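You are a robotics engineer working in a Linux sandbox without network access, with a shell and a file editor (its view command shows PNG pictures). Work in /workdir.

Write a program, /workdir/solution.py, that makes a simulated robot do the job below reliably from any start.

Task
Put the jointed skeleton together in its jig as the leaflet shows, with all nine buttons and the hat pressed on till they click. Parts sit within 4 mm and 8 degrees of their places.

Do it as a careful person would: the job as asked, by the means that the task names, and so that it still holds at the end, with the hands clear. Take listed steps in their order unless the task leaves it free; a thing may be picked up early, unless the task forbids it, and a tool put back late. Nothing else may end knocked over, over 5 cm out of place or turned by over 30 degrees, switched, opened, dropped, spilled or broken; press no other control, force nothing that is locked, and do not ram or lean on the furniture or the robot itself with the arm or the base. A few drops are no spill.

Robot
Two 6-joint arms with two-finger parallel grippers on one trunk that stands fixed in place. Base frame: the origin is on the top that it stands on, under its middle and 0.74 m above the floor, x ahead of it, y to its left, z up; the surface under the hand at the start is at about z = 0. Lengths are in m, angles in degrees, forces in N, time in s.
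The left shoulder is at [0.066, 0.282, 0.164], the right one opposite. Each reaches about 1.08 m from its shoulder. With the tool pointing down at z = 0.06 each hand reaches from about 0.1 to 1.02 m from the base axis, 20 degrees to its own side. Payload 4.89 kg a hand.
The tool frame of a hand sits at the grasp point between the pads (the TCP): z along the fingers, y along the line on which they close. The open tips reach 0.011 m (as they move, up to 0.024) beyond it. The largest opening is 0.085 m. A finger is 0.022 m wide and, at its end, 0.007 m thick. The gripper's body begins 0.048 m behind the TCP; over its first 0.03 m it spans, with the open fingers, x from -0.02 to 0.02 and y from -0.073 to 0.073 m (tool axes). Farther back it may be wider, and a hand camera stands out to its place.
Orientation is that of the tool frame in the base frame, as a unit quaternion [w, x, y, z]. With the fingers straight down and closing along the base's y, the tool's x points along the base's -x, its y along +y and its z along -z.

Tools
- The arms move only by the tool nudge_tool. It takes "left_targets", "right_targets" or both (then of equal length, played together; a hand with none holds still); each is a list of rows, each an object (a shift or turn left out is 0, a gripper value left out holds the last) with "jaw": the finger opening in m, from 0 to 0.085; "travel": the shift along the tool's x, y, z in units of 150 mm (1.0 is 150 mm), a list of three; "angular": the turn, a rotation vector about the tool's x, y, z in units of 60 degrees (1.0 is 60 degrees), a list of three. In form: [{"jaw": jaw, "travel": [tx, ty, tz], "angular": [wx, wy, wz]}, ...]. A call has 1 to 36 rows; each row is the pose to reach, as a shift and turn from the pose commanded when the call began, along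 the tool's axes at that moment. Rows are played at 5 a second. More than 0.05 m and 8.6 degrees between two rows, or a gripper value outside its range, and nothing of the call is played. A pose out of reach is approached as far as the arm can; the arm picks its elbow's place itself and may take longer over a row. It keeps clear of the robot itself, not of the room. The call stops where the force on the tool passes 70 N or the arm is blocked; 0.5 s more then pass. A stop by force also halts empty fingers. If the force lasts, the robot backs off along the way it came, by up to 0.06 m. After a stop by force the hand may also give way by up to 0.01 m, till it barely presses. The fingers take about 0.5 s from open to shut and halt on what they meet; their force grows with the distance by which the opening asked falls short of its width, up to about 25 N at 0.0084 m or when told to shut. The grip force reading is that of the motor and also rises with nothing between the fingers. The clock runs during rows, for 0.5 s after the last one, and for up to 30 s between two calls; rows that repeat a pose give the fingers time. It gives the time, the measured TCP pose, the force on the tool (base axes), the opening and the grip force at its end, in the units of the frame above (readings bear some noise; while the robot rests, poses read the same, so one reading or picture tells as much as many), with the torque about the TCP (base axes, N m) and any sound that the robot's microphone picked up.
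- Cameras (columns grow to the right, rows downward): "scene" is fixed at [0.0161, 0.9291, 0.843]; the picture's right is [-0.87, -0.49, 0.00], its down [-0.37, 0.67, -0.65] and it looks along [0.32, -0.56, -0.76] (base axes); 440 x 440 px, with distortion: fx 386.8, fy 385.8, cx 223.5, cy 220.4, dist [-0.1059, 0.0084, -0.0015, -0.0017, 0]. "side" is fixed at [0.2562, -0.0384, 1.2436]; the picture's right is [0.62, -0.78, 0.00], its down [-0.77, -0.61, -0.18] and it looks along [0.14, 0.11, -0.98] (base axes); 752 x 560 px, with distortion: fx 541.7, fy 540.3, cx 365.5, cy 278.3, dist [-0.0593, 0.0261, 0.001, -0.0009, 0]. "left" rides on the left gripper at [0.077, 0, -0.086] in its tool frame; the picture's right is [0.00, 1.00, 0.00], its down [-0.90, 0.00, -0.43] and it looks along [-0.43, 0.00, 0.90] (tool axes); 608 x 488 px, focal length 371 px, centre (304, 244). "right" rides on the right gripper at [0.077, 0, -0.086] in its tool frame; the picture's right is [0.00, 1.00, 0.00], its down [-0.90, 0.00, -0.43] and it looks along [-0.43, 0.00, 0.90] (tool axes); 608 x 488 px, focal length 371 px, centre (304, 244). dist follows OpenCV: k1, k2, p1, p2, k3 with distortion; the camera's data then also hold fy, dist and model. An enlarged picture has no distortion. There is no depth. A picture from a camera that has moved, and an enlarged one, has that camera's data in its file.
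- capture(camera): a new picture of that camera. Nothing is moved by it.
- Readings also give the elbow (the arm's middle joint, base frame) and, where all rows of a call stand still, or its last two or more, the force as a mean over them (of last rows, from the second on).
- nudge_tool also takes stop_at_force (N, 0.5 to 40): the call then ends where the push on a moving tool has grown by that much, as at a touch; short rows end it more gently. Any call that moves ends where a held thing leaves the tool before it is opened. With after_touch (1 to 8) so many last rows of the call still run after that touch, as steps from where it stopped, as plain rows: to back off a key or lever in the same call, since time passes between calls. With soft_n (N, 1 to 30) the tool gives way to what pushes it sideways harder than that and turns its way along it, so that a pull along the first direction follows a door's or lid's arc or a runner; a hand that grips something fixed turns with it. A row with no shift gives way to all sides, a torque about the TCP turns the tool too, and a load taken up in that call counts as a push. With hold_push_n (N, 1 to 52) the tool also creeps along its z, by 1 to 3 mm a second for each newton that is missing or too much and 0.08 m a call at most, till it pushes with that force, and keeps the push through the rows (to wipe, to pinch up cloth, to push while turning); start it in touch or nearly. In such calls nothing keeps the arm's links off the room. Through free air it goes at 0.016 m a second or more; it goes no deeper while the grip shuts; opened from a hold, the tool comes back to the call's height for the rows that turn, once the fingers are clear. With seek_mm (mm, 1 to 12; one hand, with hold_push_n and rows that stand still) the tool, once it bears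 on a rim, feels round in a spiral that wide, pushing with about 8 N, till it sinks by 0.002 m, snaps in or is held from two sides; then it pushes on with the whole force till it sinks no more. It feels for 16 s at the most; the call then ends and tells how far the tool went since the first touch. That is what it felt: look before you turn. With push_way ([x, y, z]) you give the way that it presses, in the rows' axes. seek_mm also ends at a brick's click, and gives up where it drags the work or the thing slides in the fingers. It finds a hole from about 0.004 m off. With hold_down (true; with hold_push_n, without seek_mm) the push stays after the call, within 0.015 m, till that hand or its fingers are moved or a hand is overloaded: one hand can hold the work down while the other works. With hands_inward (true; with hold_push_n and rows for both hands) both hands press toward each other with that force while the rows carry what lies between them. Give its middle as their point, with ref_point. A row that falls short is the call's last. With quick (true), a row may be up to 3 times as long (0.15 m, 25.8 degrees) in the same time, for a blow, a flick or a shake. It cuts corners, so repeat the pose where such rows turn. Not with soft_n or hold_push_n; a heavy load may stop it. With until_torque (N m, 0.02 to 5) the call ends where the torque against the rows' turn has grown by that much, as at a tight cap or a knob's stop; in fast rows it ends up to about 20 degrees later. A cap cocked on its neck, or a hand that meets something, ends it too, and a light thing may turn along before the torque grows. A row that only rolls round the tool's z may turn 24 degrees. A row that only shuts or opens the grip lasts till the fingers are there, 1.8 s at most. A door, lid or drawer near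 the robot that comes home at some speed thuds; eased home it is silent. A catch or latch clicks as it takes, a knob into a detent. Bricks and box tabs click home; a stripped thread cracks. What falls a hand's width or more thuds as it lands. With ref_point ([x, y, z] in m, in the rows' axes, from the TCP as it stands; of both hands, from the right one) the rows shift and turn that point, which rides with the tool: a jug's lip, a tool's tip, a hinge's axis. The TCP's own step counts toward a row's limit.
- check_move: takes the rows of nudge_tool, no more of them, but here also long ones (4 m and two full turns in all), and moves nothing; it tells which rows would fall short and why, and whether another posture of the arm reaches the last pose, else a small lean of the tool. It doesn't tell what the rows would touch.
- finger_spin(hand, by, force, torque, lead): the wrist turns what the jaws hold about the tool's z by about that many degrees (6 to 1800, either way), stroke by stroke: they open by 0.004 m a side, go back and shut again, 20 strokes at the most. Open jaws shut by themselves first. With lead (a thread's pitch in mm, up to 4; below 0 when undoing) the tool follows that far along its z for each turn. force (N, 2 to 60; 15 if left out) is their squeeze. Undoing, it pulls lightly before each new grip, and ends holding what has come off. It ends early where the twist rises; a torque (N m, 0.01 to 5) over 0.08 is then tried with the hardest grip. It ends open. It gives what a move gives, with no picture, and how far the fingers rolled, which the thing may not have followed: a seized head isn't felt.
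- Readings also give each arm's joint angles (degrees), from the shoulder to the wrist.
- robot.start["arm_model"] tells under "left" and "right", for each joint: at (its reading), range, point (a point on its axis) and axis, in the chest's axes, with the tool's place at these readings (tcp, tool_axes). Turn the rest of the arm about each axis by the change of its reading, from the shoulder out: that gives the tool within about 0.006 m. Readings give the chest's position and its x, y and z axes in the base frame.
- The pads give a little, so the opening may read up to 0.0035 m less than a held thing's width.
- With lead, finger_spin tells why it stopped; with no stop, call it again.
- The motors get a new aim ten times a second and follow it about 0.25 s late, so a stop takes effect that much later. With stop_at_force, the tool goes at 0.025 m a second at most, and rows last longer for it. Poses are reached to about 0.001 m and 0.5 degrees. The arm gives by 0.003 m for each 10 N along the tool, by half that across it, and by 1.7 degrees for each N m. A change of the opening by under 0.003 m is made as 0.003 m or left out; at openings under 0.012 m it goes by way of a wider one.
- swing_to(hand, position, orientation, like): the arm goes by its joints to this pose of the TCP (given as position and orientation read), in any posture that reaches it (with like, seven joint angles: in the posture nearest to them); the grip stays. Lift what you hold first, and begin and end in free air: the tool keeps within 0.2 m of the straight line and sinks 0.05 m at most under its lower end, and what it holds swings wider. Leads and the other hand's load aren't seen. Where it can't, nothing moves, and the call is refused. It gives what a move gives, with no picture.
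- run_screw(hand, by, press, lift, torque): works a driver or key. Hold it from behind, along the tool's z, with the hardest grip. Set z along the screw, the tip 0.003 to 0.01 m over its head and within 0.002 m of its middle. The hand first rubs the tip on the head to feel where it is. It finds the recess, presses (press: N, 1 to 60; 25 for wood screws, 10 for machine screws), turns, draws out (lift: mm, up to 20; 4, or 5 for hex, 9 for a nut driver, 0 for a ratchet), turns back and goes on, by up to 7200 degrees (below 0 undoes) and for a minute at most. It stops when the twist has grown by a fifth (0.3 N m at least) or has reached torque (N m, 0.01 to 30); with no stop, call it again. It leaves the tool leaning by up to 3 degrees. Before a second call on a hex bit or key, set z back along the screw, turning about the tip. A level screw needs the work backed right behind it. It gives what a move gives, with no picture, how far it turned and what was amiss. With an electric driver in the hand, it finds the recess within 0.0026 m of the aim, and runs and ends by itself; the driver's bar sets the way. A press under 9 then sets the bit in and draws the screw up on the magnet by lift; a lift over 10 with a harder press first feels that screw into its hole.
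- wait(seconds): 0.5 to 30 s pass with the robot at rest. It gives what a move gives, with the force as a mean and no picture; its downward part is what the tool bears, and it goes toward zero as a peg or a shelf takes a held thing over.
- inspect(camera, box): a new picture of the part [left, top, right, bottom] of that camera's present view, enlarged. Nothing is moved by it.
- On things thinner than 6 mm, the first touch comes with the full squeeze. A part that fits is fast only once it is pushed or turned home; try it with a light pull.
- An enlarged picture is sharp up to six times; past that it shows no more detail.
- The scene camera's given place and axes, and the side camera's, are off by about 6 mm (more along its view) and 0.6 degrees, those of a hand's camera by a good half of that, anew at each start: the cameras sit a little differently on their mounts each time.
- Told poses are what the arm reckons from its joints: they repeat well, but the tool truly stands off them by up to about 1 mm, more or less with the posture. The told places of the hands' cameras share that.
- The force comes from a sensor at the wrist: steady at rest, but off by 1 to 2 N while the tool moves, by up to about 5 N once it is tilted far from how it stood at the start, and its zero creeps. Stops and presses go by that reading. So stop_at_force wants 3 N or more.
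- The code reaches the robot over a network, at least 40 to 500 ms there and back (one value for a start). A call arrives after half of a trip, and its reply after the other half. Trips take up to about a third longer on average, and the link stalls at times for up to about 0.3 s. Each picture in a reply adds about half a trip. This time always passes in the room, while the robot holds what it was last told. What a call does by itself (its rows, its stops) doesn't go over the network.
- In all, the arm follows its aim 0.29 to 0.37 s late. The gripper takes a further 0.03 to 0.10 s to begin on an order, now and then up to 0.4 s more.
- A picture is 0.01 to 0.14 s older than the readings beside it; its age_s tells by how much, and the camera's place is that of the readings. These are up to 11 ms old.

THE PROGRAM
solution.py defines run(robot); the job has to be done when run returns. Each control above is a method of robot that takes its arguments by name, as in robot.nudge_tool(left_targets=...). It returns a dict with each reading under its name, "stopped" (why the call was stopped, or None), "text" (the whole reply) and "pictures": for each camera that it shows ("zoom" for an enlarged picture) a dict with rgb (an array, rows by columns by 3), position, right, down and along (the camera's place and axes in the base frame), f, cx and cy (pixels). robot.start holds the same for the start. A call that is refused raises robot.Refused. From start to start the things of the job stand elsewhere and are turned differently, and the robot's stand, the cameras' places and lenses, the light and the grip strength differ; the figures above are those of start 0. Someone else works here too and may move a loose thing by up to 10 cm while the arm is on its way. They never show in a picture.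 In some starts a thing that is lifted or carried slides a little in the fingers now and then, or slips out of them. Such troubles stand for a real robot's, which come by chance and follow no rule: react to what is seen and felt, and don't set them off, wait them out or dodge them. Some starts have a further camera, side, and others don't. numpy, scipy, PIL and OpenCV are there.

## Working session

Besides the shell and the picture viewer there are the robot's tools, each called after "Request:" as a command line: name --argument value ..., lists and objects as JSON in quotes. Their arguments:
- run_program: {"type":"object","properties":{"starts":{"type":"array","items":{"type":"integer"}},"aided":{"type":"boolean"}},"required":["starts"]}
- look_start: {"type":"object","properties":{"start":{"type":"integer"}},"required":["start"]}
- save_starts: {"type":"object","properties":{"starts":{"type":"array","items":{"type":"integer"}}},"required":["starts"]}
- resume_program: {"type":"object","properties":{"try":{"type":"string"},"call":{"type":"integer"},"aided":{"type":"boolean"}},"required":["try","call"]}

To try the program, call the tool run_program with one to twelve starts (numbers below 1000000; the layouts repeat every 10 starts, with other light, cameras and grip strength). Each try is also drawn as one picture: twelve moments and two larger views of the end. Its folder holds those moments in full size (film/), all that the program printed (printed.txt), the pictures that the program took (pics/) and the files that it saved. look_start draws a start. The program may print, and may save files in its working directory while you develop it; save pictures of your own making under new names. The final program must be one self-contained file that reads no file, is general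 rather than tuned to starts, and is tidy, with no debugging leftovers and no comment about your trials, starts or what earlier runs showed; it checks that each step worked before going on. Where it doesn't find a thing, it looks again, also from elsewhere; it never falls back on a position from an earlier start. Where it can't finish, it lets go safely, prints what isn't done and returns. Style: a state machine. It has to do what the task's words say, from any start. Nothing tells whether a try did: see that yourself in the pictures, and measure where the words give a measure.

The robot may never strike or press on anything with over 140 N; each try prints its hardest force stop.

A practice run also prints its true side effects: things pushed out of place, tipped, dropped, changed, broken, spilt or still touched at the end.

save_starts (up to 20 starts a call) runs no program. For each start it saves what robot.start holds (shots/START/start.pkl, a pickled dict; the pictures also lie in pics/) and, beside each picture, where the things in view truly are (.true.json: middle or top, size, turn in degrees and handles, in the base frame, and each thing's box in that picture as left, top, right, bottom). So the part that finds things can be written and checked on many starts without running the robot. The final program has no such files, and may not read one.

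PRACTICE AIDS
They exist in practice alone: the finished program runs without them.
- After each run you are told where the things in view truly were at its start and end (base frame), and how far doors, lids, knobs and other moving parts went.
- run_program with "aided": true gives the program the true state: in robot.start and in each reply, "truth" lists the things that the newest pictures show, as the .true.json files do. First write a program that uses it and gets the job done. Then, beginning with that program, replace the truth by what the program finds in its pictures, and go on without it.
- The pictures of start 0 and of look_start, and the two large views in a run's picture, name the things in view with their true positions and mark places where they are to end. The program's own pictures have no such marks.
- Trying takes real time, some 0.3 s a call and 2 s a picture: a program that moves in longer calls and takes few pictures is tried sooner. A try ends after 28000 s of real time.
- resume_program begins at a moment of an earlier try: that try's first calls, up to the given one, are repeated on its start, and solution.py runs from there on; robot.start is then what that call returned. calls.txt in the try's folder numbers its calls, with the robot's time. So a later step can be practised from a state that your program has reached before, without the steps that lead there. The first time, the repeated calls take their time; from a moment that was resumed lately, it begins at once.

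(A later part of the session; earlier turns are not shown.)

```bash
cd /workdir; cat src/20_vision.py
```

```text
# ---------------------------------------------------------------- seeing

TABLE_AREA = np.array([(-0.06, -0.86), (0.8, 0.86)])
LEVEL = np.array([9, 9, 0.5, 1, 1, 200]) * MM          # how freely a fit may shift (m) and turn (rad) a part
LOOSE = np.array([15, 15, 8, 20, 20, 200]) * MM
ASKEW = np.array([9, 9, 6, 150, 150, 200]) * MM


def tip_at(opening):
    """How far the fingertips reach beyond the TCP."""
    return np.interp(opening, (0.03, 0.045, 0.06, 0.085), (0.0238, 0.0218, 0.019, 0.011))


def finger_solids(opening):
    tip, inner = tip_at(opening), opening / 2 - 1.5 * MM
    pad = [(0.012, inner, tip + MM), (0.012, inner + 0.011, tip + MM), (0.012, inner + 0.017, tip - 0.016),
           (0.012, inner, tip - 0.04), (0.012, inner + 0.018, tip - 0.04)]
    link = [(0.016, inner + 0.001, tip - 0.036), (0.012, inner + 0.031, tip - 0.042), (0.02, 0.006, -0.06), (0.01, 0.07, -0.07)]
    return [np.r_[np.multiply(part, (1, side, 1)), np.multiply(part, (-1, side, 1))]
            for part in (pad, link) for side in (1, -1)]


def camera_pose(data):
    pose = shift(*data["position"])
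    pose[:3, :3] = Rotation.from_matrix(np.c_[data["right"], data["down"], data["along"]]).as_matrix()
    return pose


class Picture:
    """A picture from a hand's camera, with a mask of what the fingers and other things hide."""

    def __init__(self, data, correction):
        self.rgb = np.float32(data["rgb"])
        red, green, blue = np.moveaxis(np.log(self.rgb + 15), 2, 0)
        self.tints = {"pale": self.rgb[..., 0].copy(), "orange": 90 * (red - blue), "purple": 120 * red - 150 * green + 30 * blue}
        self.told = camera_pose(data)
        self.camera = self.told @ correction
        self.focal, self.centre = data["f"], np.array([data["cx"], data["cy"]]) - 0.5
        self.hidden = np.zeros(self.rgb.shape[:2], np.float32)

    def project(self, points):
        local = (points - self.camera[:3, 3]) @ self.camera[:3, :3]
        return np.float32(self.centre + self.focal * local[..., :2] / np.maximum(local[..., 2:], 5 * MM))

    def pixel_size(self, point):
        return max((point - self.camera[:3, 3]) @ self.camera[:3, 2], 0.05) / self.focal

    def sample(self, image, points):
        return cv2.remap(image, self.project(points), None, cv2.INTER_LINEAR, borderMode=cv2.BORDER_REPLICATE)

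    def shows(self, points):
        return cv2.remap(self.hidden, self.project(points), None, cv2.INTER_LINEAR, borderValue=1.0) == 0

    def behind(self, pose, solids):
        """The same picture, in which these convex solids hide what lies behind them."""
        other = copy(self)
        other.hidden = self.hidden.copy()
        for solid in solids:
            outline = cv2.convexHull(self.project(apply(pose, solid)))
            cv2.fillConvexPoly(other.hidden, np.int32(outline.round()), 1.0)
        return other

    def behind_things(self, things):
        return self.behind(np.eye(4), [apply(thing.pose, solid) for thing in things for solid in thing.shape.solids])

    def fall(self, points, tint):
        """How steeply a tint falls off along each row of points."""
        profiles = cv2.GaussianBlur(self.sample(self.tints[tint], points), (7, 3), 1.2, sigmaY=0.6)
        return np.maximum(profiles[:, :-2] - profiles[:, 2:], 0) * self.shows(points[:, 1:-1])

    def edges(self, shape, pose, reach):
        """Looks for a shape's outline within reach of a pose. A wall that faces the camera shows two edges.

        Gives the outline points that have an edge, the normals of the planes of sight through these edges, the
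        points' offsets from the planes, which of them face the camera, and how many points were in view.
        """
        rim, normals = apply(pose, shape.rim), shape.normals @ pose[:3, :3].T
        step = max(0.5 * self.pixel_size(rim.mean(0)), 0.1 * MM)
        count = int(np.ceil(reach / step)) + 3
        points = rim[:, None] + step * np.arange(-count, count + 1)[:, None] * normals[:, None]
        in_view = self.shows(points[:, count - 3:count + 4]).all(1)
        fall = self.fall(points, shape.tint)
        facing = (((self.camera[:3, 3] - rim) * normals).sum(1) > 0) & (shape.wall > 0)
        fall[facing] += self.fall(points - shape.wall * pose[:3, 2], shape.tint)[facing]
        nearness = 1 - 0.5 * np.linspace(-1, 1, fall.shape[1]) ** 2
        best = (fall * nearness)[:, 1:-1].argmax(1) + 1
        before, peak, after = (fall[np.arange(len(rim)), best + i] for i in (-1, 0, 1))
        offset = (best + 1 - count + np.clip((after - before) / (4 * peak - 2 * before - 2 * after + 1e-6), -1, 1)) * step
        found = in_view & (peak > max(3.0, 0.15 * np.percentile(peak, 70)))
        planes = np.cross(rim - self.camera[:3, 3], shape.tangents @ pose[:3, :3].T)
        planes /= (planes * normals).sum(1, keepdims=True)
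        return rim[found], planes[found], offset[found], facing[found], in_view.sum()

    def fit(self, shape, pose, freedom=LEVEL, reach=4 * MM):
        """The thing of this shape that lies near a pose."""
        motion, match, share = align([(self, Thing(shape, pose))], freedom, reach)
        return Thing(shape, motion @ pose, match, share)

    def is_printed(self, thing):
        """Tells a bone's print on the jig from a bone, which is yellower than the jig."""
        rim, normals = thing.shape.rim, thing.shape.normals
        inner, outer = (self.sample(self.rgb, apply(thing.pose, rim + way * normals)[None])[0] + 1 for way in (-3 * MM, 4 * MM))
        return np.median(np.log(inner[:, 1] / inner[:, 2] * outer[:, 2] / outer[:, 1])) < 0.13

    def glare(self):
        """The mask of what is too bright to show anything."""
        return cv2.morphologyEx(np.uint8(self.rgb[..., 1] > 238), cv2.MORPH_OPEN, np.ones((9, 9)))

    def table_edge(self):
        """How far ahead the table ends, if the picture shows that."""
        x, y = np.meshgrid(np.arange(0.62, 0.9, 2 * MM), np.arange(-0.6, 0.6, 5 * MM))
        points = np.dstack([x, y, 0 * x])
        profiles = self.sample(self.tints["orange"], points)[self.shows(points).all(1)]
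        return x[0, np.median(np.diff(profiles), 0).argmax()] if len(profiles) > 15 else None

    def search(self, shapes, floor=0.0, freedom=LEVEL, trust=0.8):
        """Finds the things of these shapes that lie at about the height of a floor."""
        cell = 2 * MM
        grid = np.stack(np.meshgrid(*(np.arange(low, high, cell) for low, high in TABLE_AREA.T)), -1)
        found = []
        for shape in shapes:
            points = np.dstack([grid, np.full(grid.shape[:2], floor + shape.height)])
            in_view = np.uint8(self.shows(points))
            left, top, width, height = cv2.boundingRect(in_view)
            if min(width, height) < 10:
                continue
            crop = np.s_[top:top + height, left:left + width]
            blur = 0.4 * cell / self.pixel_size(points[crop].mean((0, 1)))
            view = self.sample(cv2.GaussianBlur(self.tints[shape.tint], (0, 0), blur), points[crop])
            slope = np.dstack(np.gradient(cv2.GaussianBlur(view, (0, 0), 0.8))[::-1])
            slope *= cv2.erode(in_view[crop], np.ones((3, 3)))[..., None] / (np.linalg.norm(slope, axis=2, keepdims=True) + 4)
            for row, column, yaw in best_matches(slope, shape, cell):
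                pose = flat(*grid[crop][row, column], floor, yaw) @ shift(*-shape.middle[:2], 0)
                found.append(self.fit(shape, pose, freedom, 3 * MM + shape.radius / 30))
        return [thing for thing in found if thing.trust > trust]


def best_matches(slope, shape, cell):
    """The cells and turns at which a shape's outline agrees best with a field of edge directions."""
    size = int(shape.radius / cell) + 2
    yaws = np.arange(0, 360 / shape.symmetry, 360 / np.ceil(shape.radius / (1.2 * MM)))
    rim, normals, scores = shape.rim[shape.level] - shape.middle, shape.normals[shape.level], []
    for yaw in yaws:
        columns, rows = np.int32(apply(turn("z", yaw), rim)[:, :2].T / cell + size + 0.5)
        kernel = np.zeros((2 * size + 1, 2 * size + 1, 2), np.float32)
        np.add.at(kernel, (rows, columns), apply(turn("z", yaw), -normals)[:, :2] / len(rows))
        scores.append(sum(cv2.filter2D(slope[..., i], -1, kernel[..., i], borderType=cv2.BORDER_CONSTANT) for i in (0, 1)))
    best = np.max(scores, 0)
    peaks = np.argwhere((best > 0.33) & (best == cv2.dilate(best, np.ones((7, 7)))))
    peaks = sorted(peaks, key=lambda peak: -best[tuple(peak)])[:KIT.get(shape, 1) + 8]
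    return [(row, column, yaws[np.argmax([score[row, column] for score in scores])]) for row, column in peaks]


def align(sights, freedom, reach):
    """Moves things together until their outlines lie on the edges of their pictures.

    Gives the motion, the share of the outlines in view that then has an edge, and the share that is in view.
    """
    middle = np.mean([thing.middle for _, thing in sights], 0)
    grain = max(0.6 * sights[0][0].pixel_size(middle), 0.25 * MM)
    stiffness = np.diag(np.r_[freedom, 0.2 * grain] ** -2.0)
    motion, gone = np.eye(4), np.zeros(7)
    for reach in np.maximum(reach * np.array([1, 1, 0.6, 0.4, 0.25, 0.15, 0.15]), 1.5 * grain):
        *columns, in_view = zip(*(picture.edges(thing.shape, motion @ thing.pose, reach) for picture, thing in sights))
        points, planes, offsets, facing = (np.concatenate(column) for column in columns)
        pivot = apply(motion, middle)
        slopes = np.c_[planes, np.cross(points - pivot, planes), np.ones(len(points))]
        step = robust_step(slopes, offsets - gone[6], max(reach / 3, 0.5 * grain) * (1 + facing), stiffness, gone)
        motion = shift(*pivot) @ twist(step) @ shift(*-pivot) @ motion
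        gone += step
    matched = (np.abs(offsets - gone[6]) < 1.5 * grain).sum()
    return motion, matched / max(sum(in_view), 15), sum(in_view) / sum(len(thing.shape.rim) for _, thing in sights)


def robust_step(slopes, offsets, noise, stiffness, gone):
    """A least-squares step that gives little weight to stray edges and is held back by a prior."""
    step = np.zeros(len(gone))
    for _ in range(4):
        weights = 1 / (noise ** 2 + (offsets - slopes @ step) ** 2) / 4
        step = np.linalg.solve(slopes.T * weights @ slopes + stiffness, slopes.T * weights @ offsets - stiffness @ gone)
    return step


def distinct(things):
    """Of things that overlap, keeps the one that was seen best."""
    kept = []
    for thing in sorted(things, key=lambda thing: -thing.trust):
        near = [other for other in kept if np.linalg.norm(other.middle - thing.middle) < other.shape.radius + thing.shape.radius]
        if not any(other.overlaps(thing) for other in near):
            kept.append(thing)
    return kept


def calibrate(pictures, jig):
    """Finds how a hand's camera really sits, and the jig with it, from pictures of the jig's print."""
    correction, jig, gone = np.eye(4), flat(*jig[:2, 3], 0, yaw_of(jig)), np.zeros(13)
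    stiffness = np.diag((np.array([5, 5, 5, 10, 10, 10, 50, 50, 0.01, 2, 2, 100, 0.1]) * MM) ** -2.0)
    for round_ in range(8):
        slopes, offsets = [], []
        middle = apply(jig, JIG.middle)
        for picture in pictures:
            picture.camera = picture.told @ correction
            seen = picture.fit(JIG, jig, LOOSE, 12 * MM).pose if round_ < 3 else jig
            points, planes, offset, *_ = picture.edges(JIG, seen, 2 * MM)
            offset += ((points - apply(jig @ inverse(seen), points)) * planes).sum(1)
            local, sights = apply(inverse(picture.camera), points), planes @ picture.camera[:3, :3]
            slopes.append(np.c_[-sights, -np.cross(local, sights), planes, np.cross(points - middle, planes), np.ones(len(points))])
            offsets.append(offset - gone[12])
        step = robust_step(np.concatenate(slopes), np.concatenate(offsets), 3 * MM if round_ < 2 else 0.4 * MM, stiffness, gone)
        correction = correction @ twist(step)
        jig = shift(*middle) @ twist(step[6:]) @ shift(*-middle) @ jig
        gone += step
    for picture in pictures:
        picture.camera = picture.told @ correction
    return correction, jig, np.mean(np.abs(np.concatenate(offsets)) < 0.7 * MM)
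```

```bash
cd /workdir; cat src/30_model.py src/40_arm.py src/50_grips.py src/55_table.py
```

```text
# ---------------------------------------------------------------- the robot's shape

BASE = np.array([0.06, 0.42, 0.164])          # the left arm's; the right arm is its mirror image
UPPER, FORE, WRIST, ASIDE, TOOL = 0.425, 0.392, 0.1, 0.134, 0.242
HAND_BALLS = np.array(                        # x, y, z and radius in the tool's frame
    [(0, 0, z, 0.04) for z in (-0.26, -0.22, -0.18, -0.14, -0.1)]
    + [(0.082, 0, -0.099, 0.02), (-0.042, 0, -0.105, 0.018)]
    + [(0, y, z, 0.016) for y in (-0.055, 0.055) for z in (-0.085, -0.06)]
    + [(0, y, -0.035, 0.016) for y in (-0.03, 0.03)]
    + [(0, y, z, 0.011) for y in (-0.016, 0.016) for z in (-0.01, 0.014)])
FINGER_BALLS = HAND_BALLS[:, 2] > -0.02
POST = [((0, 0, 0), (0, 0, 0.02), 0.05), ((0, 0, 0), (0, 0, 0.16), 0.025),
        ((0, 0, 0.16), (-0.1, 0, 0.16), 0.04), ((-0.08, 0, 0.16), (-0.35, 0, 0.9), 0.035)]
POST = [np.array(column, float)[None] for column in zip(*POST)]
ROW_SHIFT, ROW_TURN = 0.04, 7.5
SELF_GAP, ROOM_GAP, AMPLE = 0.018, 0.004, 0.018       # the least gaps to keep, and what is ample beyond them
RESTS = np.array([(heading, 0.33, 0.32, 0, 0, 0) for heading in (60, 105, 160)], float)


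def mirror_of(side):
    return np.array([1.0, 1.0 if side == "left" else -1.0, 1.0, 1.0])


def posture_of(side, pose):
    """An arm's posture: heading, reach of the wrist, height of the TCP, and the wrist's three angles."""
    mirror = mirror_of(side)
    pose = pose * mirror * mirror[:, None]
    wrist = pose[..., :3, 3] - TOOL * pose[..., :3, 2] - BASE
    radius = np.maximum(np.hypot(wrist[..., 0], wrist[..., 1]), ASIDE + MM)
    heading = np.degrees(np.arctan2(wrist[..., 1], wrist[..., 0]) + np.arcsin(ASIDE / radius))
    angles = Rotation.from_matrix((turn("z", -heading) @ pose @ DOWN)[..., :3, :3]).as_euler("YXZ", degrees=True)
    return np.stack([wrap(heading), np.sqrt(radius ** 2 - ASIDE ** 2), pose[..., 2, 3], *angles.T], -1)


class Figure:
    """An arm in a series of postures: its tool poses, its links as capsules, and which postures exist."""

    def __init__(self, side, postures):
        heading, reach, height, pitch, roll, spin = np.atleast_2d(postures).T
        plane = turn("z", heading)
        ahead, across, up = (plane[:, :3, i] for i in range(3))
        tool = plane @ turn("y", pitch) @ turn("x", roll) @ turn("z", spin) @ DOWN
        rise = height - TOOL * tool[:, 2, 2] - BASE[2]
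        out = reach - WRIST * np.cos(np.radians(pitch))
        high = rise + WRIST * np.sin(np.radians(pitch))
        cosine = (out ** 2 + high ** 2 - UPPER ** 2 - FORE ** 2) / (2 * UPPER * FORE)
        bend = np.arccos(np.clip(cosine, -1, 1))
        lean = np.arctan2(out, high) - np.arctan2(FORE * np.sin(bend), UPPER + FORE * np.cos(bend))

        def at(along, aside, above):
            return BASE + np.reshape(along, (-1, 1)) * ahead - aside * across + np.reshape(above, (-1, 1)) * up

        elbow = UPPER * np.sin(lean), UPPER * np.cos(lean)
        centre = at(reach, ASIDE, rise)
        knuckle = at(out, ASIDE, high)
        tool[:, :3, 3] = centre + TOOL * tool[:, :3, 2]
        mirror = mirror_of(side)
        links = [(at(0, 0, -0.164), at(0, 0, -0.1), 0.075), (at(0, 0, -0.1), at(0, 0, 0.02), 0.06),
                 (at(0, 0.038, 0), at(0, 0.158, 0), 0.06), (at(0, 0.138, 0), at(elbow[0], 0.138, elbow[1]), 0.05),
                 (at(elbow[0], 0.027, elbow[1]), at(elbow[0], 0.147, elbow[1]), 0.07),
                 (at(elbow[0], 0.007, elbow[1]), at(out, 0.007, high), 0.038),
                 (at(out, -0.013, high), knuckle, 0.05), (knuckle - 0.2 * (centre - knuckle), centre, 0.04),
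                 (centre, tool[:, :3, 3] - 0.07 * tool[:, :3, 2], 0.07)]
        self.starts = np.stack([link[0] for link in links], 1) * mirror[:3]
        self.ends = np.stack([link[1] for link in links], 1) * mirror[:3]
        self.radii = np.array([link[2] for link in links])
        self.tool = tool * mirror * mirror[:, None]
        bend, lean = np.degrees(bend), np.degrees(lean)
        self.possible = ((bend > 12) & (bend < 162) & (np.abs(lean) < 93) & (np.abs(heading) < 168)
                         & (np.abs(spin) < 171) & (np.abs(roll) < 65) & (lean + bend - pitch < 268))

    def link_balls(self, link, count):
        steps = np.linspace(0, 1, count)[:, None]
        start, end = self.starts[:, link, None], self.ends[:, link, None]
        return start + steps * (end - start), np.full(count, self.radii[link])

    def tool_balls(self, balls):
        return balls[:, :3] @ self.tool[:, :3, :3].transpose(0, 2, 1) + self.tool[:, None, :3, 3], balls[:, 3]


def gap_between(balls, starts, ends, radii):
    """Least gap between balls and capsules, for each posture."""
    centres, sizes = balls
    gaps = segment_distance(centres[:, :, None], starts[:, None], ends[:, None]) - sizes[:, None] - radii
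    return gaps.min((1, 2))


def join(*groups):
    return np.concatenate([group[0] for group in groups], 1), np.concatenate([group[1] for group in groups])


class Room:
    """Tells how much room an arm has, and finds ways for it."""

    def __init__(self):
        self.leaflet = None
        self.wall = 0.7                       # how far ahead there is room

    def furniture_gap(self, balls):
        centres, sizes = balls
        x, y, z = np.moveaxis(apply(shift(-0.46, 0, 0) if self.leaflet is None else inverse(self.leaflet), centres), -1, 0)
        beside = -1.0 if self.leaflet is None else np.abs(y) - LEAFLET_WIDTH / 2
        ahead = z * np.cos(np.radians(LEAFLET_SLOPE)) - x * np.sin(np.radians(LEAFLET_SLOPE))
        above = z - LEAFLET_HEIGHT * np.sin(np.radians(LEAFLET_SLOPE))
        return (np.minimum(np.maximum(np.maximum(ahead, beside), above), self.wall - centres[..., 0]) - sizes).min(1)

    def clearance(self, side, postures, idle, load=None):
        """The room to spare in each posture, while the other arm stands in the posture idle; below 0 won't do."""
        arm, other = Figure(side, postures), Figure(opposite(side), idle)
        hand = arm.tool_balls(HAND_BALLS)
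        wrist = join(hand, arm.link_balls(6, 3), arm.link_balls(7, 2))
        whole = join(wrist, arm.link_balls(3, 6), arm.link_balls(4, 3), arm.link_balls(5, 7))
        gaps = [gap_between(wrist, arm.starts[:, :4], arm.ends[:, :4], arm.radii[:4]) - SELF_GAP,
                gap_between(whole, *POST) - SELF_GAP,
                gap_between(whole, other.starts, other.ends, other.radii) - SELF_GAP,
                self.furniture_gap(whole) - ROOM_GAP,
                (hand[0][..., 2] - hand[1])[:, ~FINGER_BALLS].min(1) - PEG_TOP]
        if load is not None:
            balls = arm.tool_balls(load)
            gaps += [self.furniture_gap(balls), gap_between(balls, *POST)]
            gaps += [gap_between(balls, figure.starts[:, :4], figure.ends[:, :4], arm.radii[:4]) for figure in (arm, other)]
        return np.where(arm.possible, np.min(gaps, 0), -1.0)

    def routes(self, side, start, goal, idle, load=None):
        """Series of tool poses that lead from one posture to another; first those that are low, short and roomy."""
        direct = leg(side, start, goal)
        if self.clearance(side, direct, idle, load).min() > AMPLE:
            yield Figure(side, direct).tool
        ways = [direct]
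        for height in (0, 0.2, 0.36):
            for reach in (None, 0.3, 0.4, 0.5):
                vias = [np.r_[end[0], reach or end[1], max(height, end[2]), end[3:]] for end in (start, goal)]
                for corners in ([start, *vias, goal], [start, vias[0], goal], [start, vias[1], goal]):
                    ways.append(np.concatenate([leg(side, a, b) for a, b in zip(corners, corners[1:])]))
        least = min(self.clearance(side, np.array([start, goal]), idle, load).min(), 0) - 2 * MM
        costs = []
        for postures in ways:
            spare = self.clearance(side, postures, idle, load)
            tight = np.maximum(1 - spare / AMPLE, 0)
            costs.append(len(postures) + 8 * (tight ** 2).sum() + 30 * postures[:, 2].max() if spare.min() > least else np.inf)
        for index in np.argsort(costs)[:12]:
            if costs[index] < np.inf:
                yield Figure(side, ways[index]).tool


def opposite(side):
    return "right" if side == "left" else "left"


def leg(side, start, goal):
    """Postures after start up to goal, a row apart."""
    tool = Figure(side, np.linspace(start, goal, 9)).tool
    strides = np.linalg.norm(np.diff(tool[:, :3, 3], axis=0), axis=1) / ROW_SHIFT
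    turns = Rotation.from_matrix(tool[1:, :3, :3] @ tool[:-1, :3, :3].transpose(0, 2, 1)).magnitude() / np.radians(ROW_TURN)
    return np.linspace(start, goal, int(8 * max(strides.max(), turns.max())) + 2)[1:]


# ---------------------------------------------------------------- moving an arm

class Setback(Exception):
    """Something didn't go as planned."""


def deeper(tool, depth):
    """A tool pose moved along the fingers."""
    return tool @ shift(0, 0, depth)


class Arm:
    def __init__(self, robot, side):
        self.robot, self.side = robot, side
        self.clicked = False
        self.read(robot.start)
        self.aim = self.pose                              # the pose that the arm was last told
        self.lens = robot.start["pictures"][side]
        self.mount = inverse(self.pose) @ camera_pose(self.lens)
        self.correction = np.eye(4)                       # from the camera's told pose to its true one

    def read(self, reply):
        w, *axis = reply[f"{self.side}_orientation"]
        self.pose = shift(*reply[f"{self.side}_position"])
        self.pose[:3, :3] = Rotation.from_quat([*axis, w]).as_matrix()
        self.opening = reply[f"{self.side}_width"]
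        self.clicked |= any(sound in str(reply.get("heard")) for sound in ("snap", "click"))

    @property
    def posture(self):
        return posture_of(self.side, self.aim)

    def targets(self, poses, jaw=None):
        """Tool poses as the rows of a call."""
        rows, last = [], np.zeros(3)
        for pose in poses:
            step = untwist(inverse(self.aim) @ pose)
            angles = np.degrees(step[3:])
            if np.linalg.norm(angles - last) > 180:
                angles *= 1 - 360 / np.linalg.norm(angles)
            rows.append({"travel": (step[:3] / 0.15).tolist(), "angular": (angles / 60).tolist()})
            last = angles
        if jaw is not None:
            rows[0]["jaw"] = float(jaw)
        return {f"{self.side}_targets": rows}

    def allows(self, poses):
        """Asks the robot whether the arm can go through these tool poses."""
        picks = np.unique(np.linspace(0, len(poses) - 1, 36).round().astype(int))
        return "fall short" not in self.robot.check_move(**self.targets([poses[i] for i in picks]))["text"]

    def play(self, poses, jaw=None, **options):
        """Goes through tool poses. Gives the reason if the robot stopped on the way, else None."""
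        for first in range(0, len(poses), 20):
            batch = poses[first:first + 20]
            reply = self.robot.nudge_tool(**self.targets(batch, jaw), **options)
            self.read(reply)
            self.aim = self.pose if reply["stopped"] else batch[-1]
            if reply["stopped"]:
                return reply["stopped"]
        return None

    def follow(self, poses, jaw=None):
        """Goes through tool poses in free air, and comes to rest."""
        stopped = self.play([*poses, poses[-1]], jaw)
        error = np.linalg.norm((self.pose - poses[-1])[:3, 3])
        if error > 3 * MM or angle_between(self.pose, poses[-1]) > 2:
            self.aim = self.pose
        if stopped or error > 15 * MM:
            raise Setback(stopped or f"the {self.side} arm fell short")

    def line(self, goal, stride):
        step = untwist(inverse(self.aim) @ goal)
        count = int(max(np.linalg.norm(step[:3]) / stride, np.degrees(np.linalg.norm(step[3:])) / ROW_TURN)) + 1
        return [self.aim @ twist(step * (i + 1) / count) for i in range(count)]

    def retreat(self, height, stride=0.015):
        """Draws the hand back along its fingers until it is so much higher."""
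        self.follow(self.line(raised(self.aim, height), stride))

    def settle(self, goal):
        """Goes to a pose and takes out what the joints fall short by."""
        self.follow(self.line(goal, 0.02))
        for _ in range(3):
            error = untwist(inverse(self.pose) @ goal)
            if np.linalg.norm(error[:2]) < 0.35 * MM and np.degrees(np.linalg.norm(error[3:])) < 0.5:
                break
            self.follow([self.aim @ twist(0.85 * error)])

    def feel(self, goal, force, stride=2 * MM):
        """Goes slowly along the fingers as far as a goal, unless it meets this force, and ends barely pressing."""
        start = self.aim
        stopped = self.play(self.line(deeper(start, self.short_of(goal)), stride), stop_at_force=force)
        reached = deeper(start, (inverse(start) @ self.pose)[2, 3])
        if stopped:
            self.aim = reached
        elif self.short_of(goal) > MM:
            self.play([reached])

    def short_of(self, goal):
        """How far a tool pose still lies ahead of the fingers."""
        return (inverse(self.pose) @ goal)[2, 3]

    def grip(self, opening):
        self.play([self.aim] * 2, opening)

    def picture(self, point=None, radius=None):
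        """A picture of all that the camera sees, or an enlarged one of what lies round a point."""
        if point is None:
            return self.develop(self.robot.capture(camera=self.side)["pictures"][self.side])
        x, y, depth = apply(inverse(self.pose @ self.mount @ self.correction), point)
        focal = self.lens["f"] / depth
        return self.enlarge(self.lens["cx"] + focal * x, self.lens["cy"] + focal * y, focal * radius)

    def enlarge(self, column, row, radius):
        size = np.array(self.lens["rgb"].shape[1::-1])
        half = size / 2 * np.clip(2 * radius / size[1], 0.2, 1)
        middle = np.clip((column, row), half, size - half)
        box = [int(value) for value in np.r_[middle - half, middle + half].round()]
        return self.develop(self.robot.inspect(camera=self.side, box=box)["pictures"]["zoom"])

    def develop(self, data):
        return Picture(data, self.correction).behind(self.pose, finger_solids(self.opening))


def raised(tool, height):
    """Tool poses drawn back along the fingers until they are so much higher."""
    tool = tool.copy()
    tool[..., :3, 3] += height * tool[..., :3, 2] / tool[..., 2:3, 2]
    return tool


# ---------------------------------------------------------------- ways to hold the parts

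PLAY = 3.5 * MM                                           # between a part and each open finger


@dataclass(eq=False)
class Grip:
    hold: np.ndarray                                      # the tool's pose in the part's frame
    width: float
    direct: bool                                          # the part can go into the jig in this grip
    cost: float

    @property
    def opening(self):
        return self.width + 2 * PLAY

    @property
    def fingers(self):
        """Points on the ends of the open fingers, in the part's frame."""
        tip, inner = tip_at(self.opening), self.opening / 2
        return apply(self.hold, [(x, side * (inner + out), tip - up) for x in (-0.011, 0, 0.011) for side in (1, -1)
                                 for out, up in ((0, 0), (0.007, 0), (0.012, 0.005), (0.014, 0.018))])


def grips_at(u, v, directions, width, direct=False, height=1.5, cost=0.0):
    """Grips that pinch a part at a place of its drawing, upright or, to get it out of a corner, leaning."""
    grips = []
    for direction in directions:
        for yaw in (direction - 90, direction + 90):
            for lean in (0, -15, 15, -30, 30, -45, 45):
                corner = 0.011 * np.sin(np.radians(abs(lean)))
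                pinch = -0.011 * np.sign(lean) * min(abs(lean) / 40, 0.9)
                hold = flat(u * MM, v * MM, height * MM + corner - abs(pinch) * corner / 0.011, yaw) @ turn("y", lean) @ DOWN
                hold = hold @ shift(-pinch, 0, -tip_at(width * MM))
                grips.append(Grip(hold, width * MM, direct and not lean, cost + abs(lean) / 10))
    return grips


def peg_grips(shape):
    return [grip for peg in shape.pegs for grip in grips_at(*peg[:2] / MM, range(0, 180, 30), 6, height=9.5, cost=4)]


def link_grips(half):
    shaft = grips_at(0, 0, [0], 13.7, True) + [grip for v in (9, -9) for grip in grips_at(0, v, [0], 13.7, cost=1)]
    return shaft + [grip for end in (1, -1) for direction in (0, 28, -28)
                    for grip in grips_at(-7 * end * np.sin(np.radians(direction)), end * (half + 7 * np.cos(np.radians(direction))),
                                         [direction], 22, cost=3)]


GRIPS = {
    RIB_CAGE: grips_at(0, -97, [0], 16, True) + peg_grips(RIB_CAGE),
    FOREARM: grips_at(0, -24.5, [0], 13.6, True) + grips_at(0, -36, [0], 13.6, cost=1) + peg_grips(FOREARM),
    UPPER_ARM: link_grips(33),
    THIGH: link_grips(41),
    SKULL: grips_at(0, 0, [0], 22, True) + grips_at(0, 46, [0, 26, -26], 54, cost=1),
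    HAT: grips_at(0, 12, [90], 36.2, True) + grips_at(0, 19, [0], 33.5, cost=2),
    BUTTON: grips_at(0, 0, range(0, 180, 15), 16, True, height=3),
}
GRIPS.update({shin: grips_at(0, -28, [0], 13.6, True) + grips_at(0, -44, [0], 13.6, cost=1) + peg_grips(shin)
              for shin in (LEFT_SHIN, RIGHT_SHIN)})


# ---------------------------------------------------------------- what lies on the table

class Table:
    """What is known of the jig, the parts that lie about and the parts that are fitted."""

    def __init__(self):
        self.jig = None
        self.loose = []
        self.fitted = {}                                  # by their steps

    @property
    def plate(self):
        return Thing(JIG_PLATE, self.jig)

    def lying(self, shape):
        return [thing for thing in self.loose if thing.shape is shape]

    def note(self, picture):
        """Adds the things that a picture shows lying flat on the table."""
        picture = picture.behind_things(self.fitted.values())
        self.loose = distinct([thing for thing in picture.search(KIT) if self.plate.gap(thing.middle) > 0] + self.loose)

    def note_stray(self, picture, shape):
        """Adds a part that has come to lie on the jig, or askew on something else."""
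        picture = picture.behind_things([*self.fitted.values(), *self.loose])
        found = [thing for floor in (0.005, 0.015, 0.025) for thing in picture.search([shape], floor, ASKEW, 0.7)
                 if -3 * MM < thing.middle[2] - shape.height < 0.04 and not (shape.tint == "pale" and picture.is_printed(thing))]
        for thing in distinct(found)[:1]:
            thing.askew = True
            self.loose.append(thing)

    def sights(self, picture):
        """What a picture may show of the prints and the fitted bones, each with what lies above it masked."""
        sights = []
        things = [*self.fitted.values(), *(Thing(shape, self.jig) for name, shape in PRINTS.items() if name not in self.fitted)]
        for layer in (3, 2, 1, 0):
            level = [thing for thing in things if round(thing.pose[2, 3] / PLATE) == layer]
            sights += [(picture, thing) for thing in level if layer < 3]
            picture = picture.behind_things(level)
        return sights

    def offset(self, picture):
        """Where the assembly is in a picture, as a motion from where it is noted."""
        motion, match, _ = align(self.sights(picture), np.array([1, 1, 0.4, 1, 1, 4]) * MM, 2.5 * MM)
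        return motion if match > 0.5 else np.eye(4)

    def peg(self, joint):
        part, index = JOINTS[joint]
        return apply(self.fitted[part].pose, self.fitted[part].shape.pegs[index])[:2]

    def seats(self, step):
        """The poses, all as good as each other, in which a step's part is to end."""
        if step in SLOTS:
            return [self.jig @ SLOTS[step][1]]
        if step in LINKS:
            upper, lower = (self.peg(joint) for joint in LINKS[step][1:])
            yaw = np.degrees(np.arctan2(*(upper - lower)[::-1]))
            return [flat(*(upper + lower) / 2, JIG_TOP + PLATE, yaw + side) for side in (90, -90)]
        if step == "skull":
            head = apply(self.jig, (0, 0.049, 0))[:2] - self.peg("neck")
            return [flat(*self.peg("neck"), JIG_TOP + PLATE, np.degrees(np.arctan2(head[1], head[0])) - 90)]
        if step == "hat":
            return [self.fitted["skull"].pose @ shift(*SKULL.pegs[0, :2], PLATE)]
        return [flat(*self.peg(step.removesuffix(" button")), JIG_TOP + 2.05 * PLATE, yaw) for yaw in range(0, 360, 30)]

    def crowding(self, thing, grips):
        """How far the open fingers stay from everything else, for each grip."""
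        points = apply(thing.pose, np.array([grip.fingers for grip in grips]))
        gaps = np.minimum(points[..., 2] + 2 * MM, 0.02)
        for other in [*self.loose, *self.fitted.values(), self.plate]:
            if other is not thing and other.gap(thing.middle) < thing.shape.radius + 0.06:
                over = points[..., 2] - other.pose[2, 3] - other.shape.height
                gaps = np.minimum(gaps, np.maximum(other.gap(points), over + 2 * MM))
        return gaps.min(1)

    def free_spots(self, shape, near):
        """Poses on the open table at which a part has room for the fingers all round; the nearest first."""
        spots = np.array([flat(x, y, 0, yaw_of(near) + yaw) @ shift(*-shape.middle[:2], 0) for x in np.arange(0.2, 0.62, 0.03)
                          for y in np.arange(-0.54, 0.55, 0.03) for yaw in range(0, 360, 360 if shape is BUTTON else 45)
                          if np.hypot(x - BASE[0], abs(y) - BASE[1]) > 0.3])
        spots = spots[np.argsort(np.linalg.norm(spots[:, :2, 3] - near[:2, 3], axis=1), kind="stable")]
        for margin in (0.03, 0.018):
            for spot in spots:
                thing = Thing(shape, spot)
                others = [other for other in (self.plate, *self.loose) if other.gap(thing.middle) < shape.radius + margin]
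                if all(other.gap(thing.outline).min() > margin for other in others):
                    yield thing
```

```bash
cd /workdir; cat src/60_job.py
```

```text
# ---------------------------------------------------------------- the job

def view(x, y, z, yaw, pitch=0):
    return flat(x, y, z, yaw) @ turn("y", pitch) @ DOWN


def mirrored(side, pose):
    mirror = mirror_of(side)
    return pose * mirror * mirror[:, None]


JIG_SEARCH = [view(0.36, y, 0.42, 0, 15) for y in (0.05, -0.2, 0.25)]
JIG_VIEWS = [(90, -90, 0.34, 0), (50, -60, 0.13, 0), (0, -60, 0.14, 90), (10, -130, 0.14, -90), (-50, -120, 0.13, 180),
             (-40, -80, 0.3, 180)]                        # u, v, height and yaw, from the jig's origin
SURVEY = [view(0.2, 0.17, 0.36, -140, 10), view(0.5, 0.53, 0.38, 0, 5), view(0.36, 0.46, 0.38, 165, 5)]
SECOND_SURVEY = [view(0.58, 0.3, 0.38, 45, 5), view(0.4, 0.64, 0.3, 10, 10), view(0.27, 0.66, 0.3, 150, 0),
                 view(0.26, 0.16, 0.32, -160, 5), view(0.56, 0.05, 0.38, 0, 10), view(0.36, 0.2, 0.34, 20, 10)]
LOOK, CARRY = 0.06, 0.048                                 # heights for a look at a part, and of a carried part
TRIES = 10                                                # for each step


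@dataclass(eq=False)
class Plan:
    thing: Thing
    arm: Arm
    grip: Grip
    idle: np.ndarray                                      # the posture in which the other arm waits
    direct: bool                                          # straight into the jig, not by way of a free spot
    cost: float

    @property
    def tool(self):
        return self.thing.pose @ self.grip.hold


def load_of(shape, hold):
    """A held part as balls in the tool's frame."""
    centres = apply(inverse(hold), shape.rim[::20] - (0, 0, shape.height / 2))
    return np.c_[centres, np.full(len(centres), 0.012)]


def lift_from(pose):
    """How far a part is lifted from a pose to be carried."""
    return max(CARRY - pose[2, 3], 0.026)


class Job:
    """The state machine. Each state is a method that returns the next state, or None at the end."""

    def __init__(self, robot):
        self.robot = robot
        self.arms = {side: Arm(robot, side) for side in ("left", "right")}
        self.arm = self.arms["left"]                      # the one at work
        self.room, self.table = Room(), Table()
        self.step = self.plan = None
        self.hold = None                                  # the tool's pose in the frame of the part that it holds
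        self.seat = self.goal = None                      # where that part is to go: as noted, and as the hand sees it
        self.lost_at = None                               # where a part was last known to be
        self.shunned = []                                 # tool poses at which a grasp didn't work
        self.tries = Counter()

    def run(self):
        state = self.begin
        while state:
            try:
                state = state()
            except (Setback, self.robot.Refused) as setback:
                print(f"{self.step or 'Setting up'}: {setback}")
                self.tries[self.step] += 1
                state = None if state == self.finish else self.recover if self.tries[self.step] < TRIES else self.finish
        missing = [step for step in STEPS if step not in self.table.fitted]
        print(f"Not done: {', '.join(missing)}." if missing else "The skeleton is put together.")

    @property
    def shape(self):
        return STEPS[self.step]

    @property
    def load(self):
        return None if self.hold is None else load_of(self.shape, self.hold)

    # ------------------------------------------------------------ getting about

    def other(self, arm):
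        return self.arms[opposite(arm.side)]

    def travel(self, arm, pose, opening=None, then=()):
        """Takes a hand to a pose, if the robot allows a way there and on through further poses. Tells whether it does."""
        for poses in self.room.routes(arm.side, arm.posture, posture_of(arm.side, pose), self.other(arm).posture, self.load):
            if arm.allows([*poses, *then]):
                arm.follow(poses, opening)
                return True
            if then and arm.allows(poses):
                break
        return False

    def rest(self, arm, posture=RESTS[0]):
        there = np.abs((arm.posture - posture) / (2, 0.01, 0.01, 3, 3, 3)).max() < 1
        return there or self.travel(arm, Figure(arm.side, posture).tool[0])

    def spare(self, arm, tools, idle=RESTS[0]):
        """The least clearance over each series of tool poses (the last axis of poses)."""
        postures = posture_of(arm.side, tools.reshape(-1, 4, 4))
        return self.room.clearance(arm.side, postures, idle, self.load).reshape(tools.shape[:-2]).min(-1)

    # ------------------------------------------------------------ looking

    def look_from(self, arm, pose):
        """A picture from a pose, or None if the hand can't get there."""
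        if self.spare(arm, pose[None]) < 0 or not self.rest(self.other(arm)) or not self.travel(arm, pose, 0.085):
            return None
        self.arm = arm
        return arm.picture()

    def beside_leaflet(self, picture):
        return picture.behind(self.room.leaflet, LEAFLET.solids)

    def look_round(self, arm, pose):
        """Notes what can be seen from a pose. Enlarged pictures are exposed anew, so they show what glare hides."""
        picture = self.look_from(arm, pose)
        if picture is None:
            return None
        picture = self.beside_leaflet(picture)
        self.table.note(picture)
        glare = picture.glare() * (picture.hidden == 0)
        for _ in range(5):
            density = cv2.blur(np.float32(glare), (130, 130), borderType=cv2.BORDER_CONSTANT)
            _, most, _, (column, row) = cv2.minMaxLoc(cv2.GaussianBlur(density, (0, 0), 10))
            if most < 0.08:
                break
            self.table.note(self.beside_leaflet(arm.enlarge(column, row, 95)))
            glare[max(row - 60, 0):row + 60, max(column - 75, 0):column + 75] = 0
        return picture

    def look_for_part(self, arm, pose):
        """Tells whether one more part for the present step can be seen from a pose."""
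        known = len(self.table.lying(self.shape))
        picture = self.look_round(arm, pose)
        if picture and len(self.table.lying(self.shape)) <= known:
            self.table.note_stray(picture, self.shape)
        return len(self.table.lying(self.shape)) > known

    # ------------------------------------------------------------ planning

    def plans_for(self, thing):
        """The better ways to take a thing."""
        grips = GRIPS[thing.shape]
        holds = np.array([grip.hold for grip in grips])
        tools = thing.pose @ holds
        series = np.stack([raised(tools, height) for height in (0, LOOK / 3, LOOK)], 1)
        costs = np.array([grip.cost for grip in grips]) + 2 * np.maximum(3 * MM - self.table.crowding(thing, grips), 0) / MM
        for tool in self.shunned:
            costs += 12 * (np.abs(tools - tool).max((1, 2)) < 0.02)
        fits = np.array([grip.direct and not thing.askew for grip in grips])
        plans = []
        for arm in self.arms.values():
            direct = fits.copy()
            if fits.any():
                seated = np.array(self.table.seats(self.step))[None] @ holds[fits][:, None]
                direct[fits] = self.spare(arm, np.stack([seated, raised(seated, CARRY)], 2)).max(1) > AMPLE / 2
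            postures = posture_of(arm.side, tools)
            effort = np.abs(postures[:, 5]) / 200 + postures[:, 1] + (arm is not self.arm) + 8 * ~direct
            for rank, idle in enumerate(RESTS):
                spare = self.spare(arm, series, idle)
                total = np.where(spare > 0, costs + effort + 0.5 * rank + 12 * np.maximum(1 - spare / AMPLE, 0), np.inf)
                plans += [Plan(thing, arm, grips[i], idle, direct[i], total[i]) for i in np.argsort(total)[:12] if spare[i] > 0]
                if total.min() < 3 or spare.max() < -0.5:
                    break
        return plans

    # ------------------------------------------------------------ the states

    def begin(self):
        for arm in self.arms.values():
            arm.follow(arm.line(shift(0, 0, max(0.36 - arm.pose[2, 3], 0)) @ arm.aim, 0.03))
        return self.find_jig

    def find_jig(self):
        for arm in self.arms.values():
            for pose in JIG_SEARCH:
                picture = self.look_from(arm, mirrored(arm.side, pose))
                for thing in distinct(picture.search([JIG], freedom=LOOSE)) if picture else []:
                    self.table.jig = flat(*thing.pose[:2, 3], 0, yaw_of(thing.pose))
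                    return self.survey
        raise Setback("the jig isn't to be seen")

    def survey(self):
        """Each hand in turn calibrates its camera on the jig and looks over its side of the table."""
        edges = []
        for arm in self.arms.values():
            pictures = []
            for u, v, height, yaw in JIG_VIEWS:
                picture = self.look_from(arm, view(*apply(self.table.jig, (u * MM, v * MM, 0))[:2], height, yaw))
                pictures += [picture] if picture else []
                if picture and self.room.leaflet is None:
                    self.room.leaflet = next((thing.pose for thing in distinct(picture.search([LEAFLET], freedom=LOOSE))), None)
            if len(pictures) < 4 or self.room.leaflet is None:
                raise Setback("the jig or the leaflet isn't seen from enough sides")
            arm.correction, jig, match = calibrate(pictures, self.table.jig)
            if match < 0.8:
                raise Setback("the pictures of the jig don't agree")
            leaflet = pictures[0].fit(LEAFLET, self.room.leaflet, LOOSE, 8 * MM).pose
            self.table.jig, self.room.leaflet = (flat(*pose[:2, 3], 0, yaw_of(pose)) for pose in (jig, leaflet))
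            for picture in (pictures[0], pictures[-1]):
                self.table.note(self.beside_leaflet(picture))
            pictures = [self.look_round(arm, mirrored(arm.side, pose)) for pose in SURVEY]
            edges += [picture.table_edge() for picture in pictures if picture]
        self.room.wall = min(filter(None, edges), default=self.room.wall)
        return self.choose

    def choose(self):
        """Takes up the next step of the leaflet, and brings a hand over a part for it."""
        self.step = next((step for step in STEPS if step not in self.table.fitted), None)
        if self.step is None:
            return self.finish
        things = self.table.lying(self.shape)
        plans = [plan for thing in things for plan in self.plans_for(thing)]
        for plan in sorted(plans, key=lambda plan: (not plan.thing.askew, plan.cost))[:60]:
            descent = [raised(plan.tool, height) for height in np.linspace(LOOK, 0, 6)]
            if self.rest(self.other(plan.arm), plan.idle) and self.travel(plan.arm, descent[0], plan.grip.opening, descent):
                self.plan, self.arm = plan, plan.arm
                return self.approach
        return self.search

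    def search(self):
        """Looks from further places until a part for the step shows."""
        self.tries[self.step] += 1
        for arm in (self.arm, self.other(self.arm)):
            for pose in SURVEY + SECOND_SURVEY:
                if self.tries[self.step] < TRIES and self.look_for_part(arm, mirrored(arm.side, pose)):
                    return self.choose
        print(f"{self.step}: no part for it is found within reach")
        return self.finish

    def look_nearby(self):
        """Looks for a part that has been moved or has slipped, from over its last place."""
        x, y = self.lost_at[:2]
        away = np.array([x, y]) - (BASE * mirror_of(self.arm.side)[:3])[:2]
        x, y = (x, y) + away * max(0.3 / np.linalg.norm(away) - 1, 0)
        for height, yaws in ((0.2, (0, 45, -45, 90, -90)), (0.3, (180, 135, -135, 90, -90))):
            poses = [view(x, y, height, yaw_of(self.arm.aim @ DOWN) + yaw) for yaw in yaws]
            pose = next((pose for pose in poses if self.spare(self.arm, pose[None]) > AMPLE / 2), None)
            if pose is not None and self.look_for_part(self.arm, pose):
                break
        return self.choose

    def approach(self):
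        """Looks closely whether the part still lies as noted, and just how."""
        arm, thing = self.arm, self.plan.thing
        picture = arm.picture(thing.middle, thing.shape.radius + 0.03)
        seen = picture.fit(thing.shape, thing.pose, ASKEW if thing.askew else LEVEL, 5 * MM)
        if seen.match < (0.6 if thing.askew else 0.8) or seen.share < 0.3:
            self.table.loose.remove(thing)
            self.lost_at = thing.middle
            raise Setback("the part is no longer where it was")
        if thing.shape is BUTTON:
            thing.pose = flat(*seen.pose[:3, 3], yaw_of(thing.pose))
        else:
            thing.pose = seen.pose if thing.askew else flat(*seen.pose[:2, 3], 0, yaw_of(seen.pose))
        return self.grasp

    def grasp(self):
        arm, plan, tool = self.arm, self.plan, self.plan.tool
        self.shunned.append(tool)
        arm.settle(raised(tool, self.shape.height + 3 * MM))
        arm.feel(tool, 6, 2.5 * MM)
        if arm.short_of(tool) > (5 if plan.thing.askew else 2.5) * MM:
            raise Setback("the fingers met something on the way down")
        arm.grip(0)
        if not -4.5 * MM < arm.opening - plan.grip.width < 2 * MM:
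            raise Setback("the fingers didn't close on the part")
        self.shunned.pop()
        along, _, depth = (inverse(tool) @ arm.pose)[:3, 3]
        self.hold = plan.grip.hold @ shift(along, 0, depth)
        self.table.loose.remove(plan.thing)
        arm.retreat(lift_from(plan.thing.pose))
        return self.carry if plan.direct else self.set_aside

    def set_aside(self):
        """Lays the held part on a free spot, to be taken again in a better grip."""
        arm = self.arm
        for thing in self.table.free_spots(self.shape, arm.pose @ inverse(self.hold)):
            tool = thing.pose @ self.hold
            series = np.array([raised(tool, CARRY), tool])
            if self.room.furniture_gap((thing.middle[None, None], self.shape.radius + 0.04)) > 0 \
                    and self.spare(arm, series, self.plan.idle) > AMPLE and self.travel(arm, series[0], then=[tool]):
                arm.follow(arm.line(raised(tool, 0.02), 0.015))
                arm.feel(deeper(tool, 4 * MM), 3, 2.5 * MM)
                self.release()
                self.table.loose.append(thing)
                return self.choose
        raise Setback("there is no free spot on the table")

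    def release(self):
        self.arm.grip(self.arm.opening + 2 * PLAY)
        self.hold = None
        self.arm.retreat(LOOK, 0.025)

    def carry(self):
        """Takes the part over its seat."""
        arm, seats = self.arm, self.table.seats(self.step)
        tools = np.array(seats) @ self.hold
        series = np.stack([raised(tools, lift_from(seats[0])), tools], 1)
        spare = np.minimum(self.spare(arm, series, self.plan.idle), AMPLE)
        for i in np.argsort(np.abs(posture_of(arm.side, tools)[:, 5] - arm.posture[5]) / 400 - spare / AMPLE):
            if spare[i] > 0 and self.travel(arm, series[i, 0], then=[tools[i]]):
                self.seat = seats[i]
                return self.sight
        raise Setback("there is no clear way to the jig")

    def sight(self):
        """Measures how the part lies in the fingers, and where its seat is."""
        arm, shape = self.arm, self.shape
        picture = arm.picture()
        freedom = np.array([2, 2, 0.3, 1, 1, 0.1] if shape is BUTTON else [3, 3, 0.4, 8, 8, 20]) * MM
        held = picture.fit(shape, arm.pose @ inverse(self.hold), freedom, 3 * MM)
        if held.match < 0.6:
            raise Setback("the part doesn't lie right in the fingers")
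        self.hold = inverse(held.pose) @ arm.pose
        self.goal = self.table.offset(picture.behind_things([held])) @ self.seat
        return self.insert

    def insert(self):
        arm, tool = self.arm, self.goal @ self.hold
        snaps = self.shape in (BUTTON, HAT)
        arm.clicked = False
        arm.settle(raised(tool, 0.011 if self.step in SLOTS else 0.009 if snaps else 0.017))
        arm.feel(deeper(tool, 2 * MM), 7)
        if arm.short_of(tool) > 3 * MM:
            raise Setback("the part doesn't go down on its seat")
        if snaps and not arm.clicked:
            arm.feel(deeper(tool, 7 * MM), 25)
        self.release()
        return self.press if snaps and not arm.clicked else self.check

    def press(self):
        """Presses a part that hasn't clicked yet with the tips of the shut fingers."""
        arm = self.arm
        top = self.goal @ shift(0, 0, 11 * MM if self.shape is BUTTON else PLATE)
        tool = view(*top[:2, 3], top[2, 3] + tip_at(0), yaw_of(arm.aim @ DOWN))
        arm.grip(0)
        arm.settle(raised(tool, 0.01))
        arm.feel(deeper(tool, 0.013), 40)
        home = arm.clicked or abs(arm.short_of(tool)) < MM
        arm.retreat(LOOK, 0.025)
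        arm.grip(self.plan.grip.opening)
        if not home:
            self.lost_at = self.seat[:3, 3]
            raise Setback("the part doesn't click")
        return self.check

    def check(self):
        """Looks whether the part lies in its seat, and notes just how."""
        shape, picture = self.shape, self.arm.picture()
        offset = self.table.offset(picture.behind(self.seat, shape.solids))
        freedom = np.array([3, 3, 0.5, 1, 1, 0.1] if shape is BUTTON else [3, 3, 2, 30, 30, 50]) * MM
        seen = picture.fit(shape, offset @ self.seat, freedom, 3 * MM)
        pose = inverse(offset) @ seen.pose
        if seen.match < 0.6 or distance(pose, self.seat) > 3 * MM or tilt_of(pose) > 3:
            self.lost_at = self.seat[:3, 3]
            raise Setback("the part isn't in its place")
        self.table.fitted[self.step] = Thing(shape, flat(*pose[:2, 3], self.seat[2, 3], yaw_of(pose)))
        return self.choose

    def recover(self):
        """Gets the hand clear after a setback. A part that is still held is laid down, and a lost one looked for."""
        arm = self.arm
        if self.step is None:
            return self.begin
        if self.hold is not None:
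            arm.grip(0)
            part = arm.pose @ inverse(self.hold)
            if arm.opening > self.plan.grip.width / 2:
                arm.retreat(max(CARRY + 5 * MM - part[2, 3], 0))
                return self.set_aside
            self.hold, self.lost_at = None, apply(part, self.shape.middle)
        if arm.pose[2, 3] < 0.075:
            arm.grip(max(arm.opening + PLAY, self.plan.grip.opening))
            arm.retreat(LOOK)
        if self.lost_at is None:
            return self.choose
        try:
            return self.look_nearby()
        finally:
            self.lost_at = None

    def finish(self):
        """Lets go of what may still be held, and takes both hands clear."""
        if self.hold is not None:
            self.arm.feel(raised(self.arm.aim, -(self.arm.pose @ inverse(self.hold))[2, 3]), 4)
            self.release()
        for arm in (self.arm, self.other(self.arm)):
            self.rest(arm)


def run(robot):
    Job(robot).run()
```

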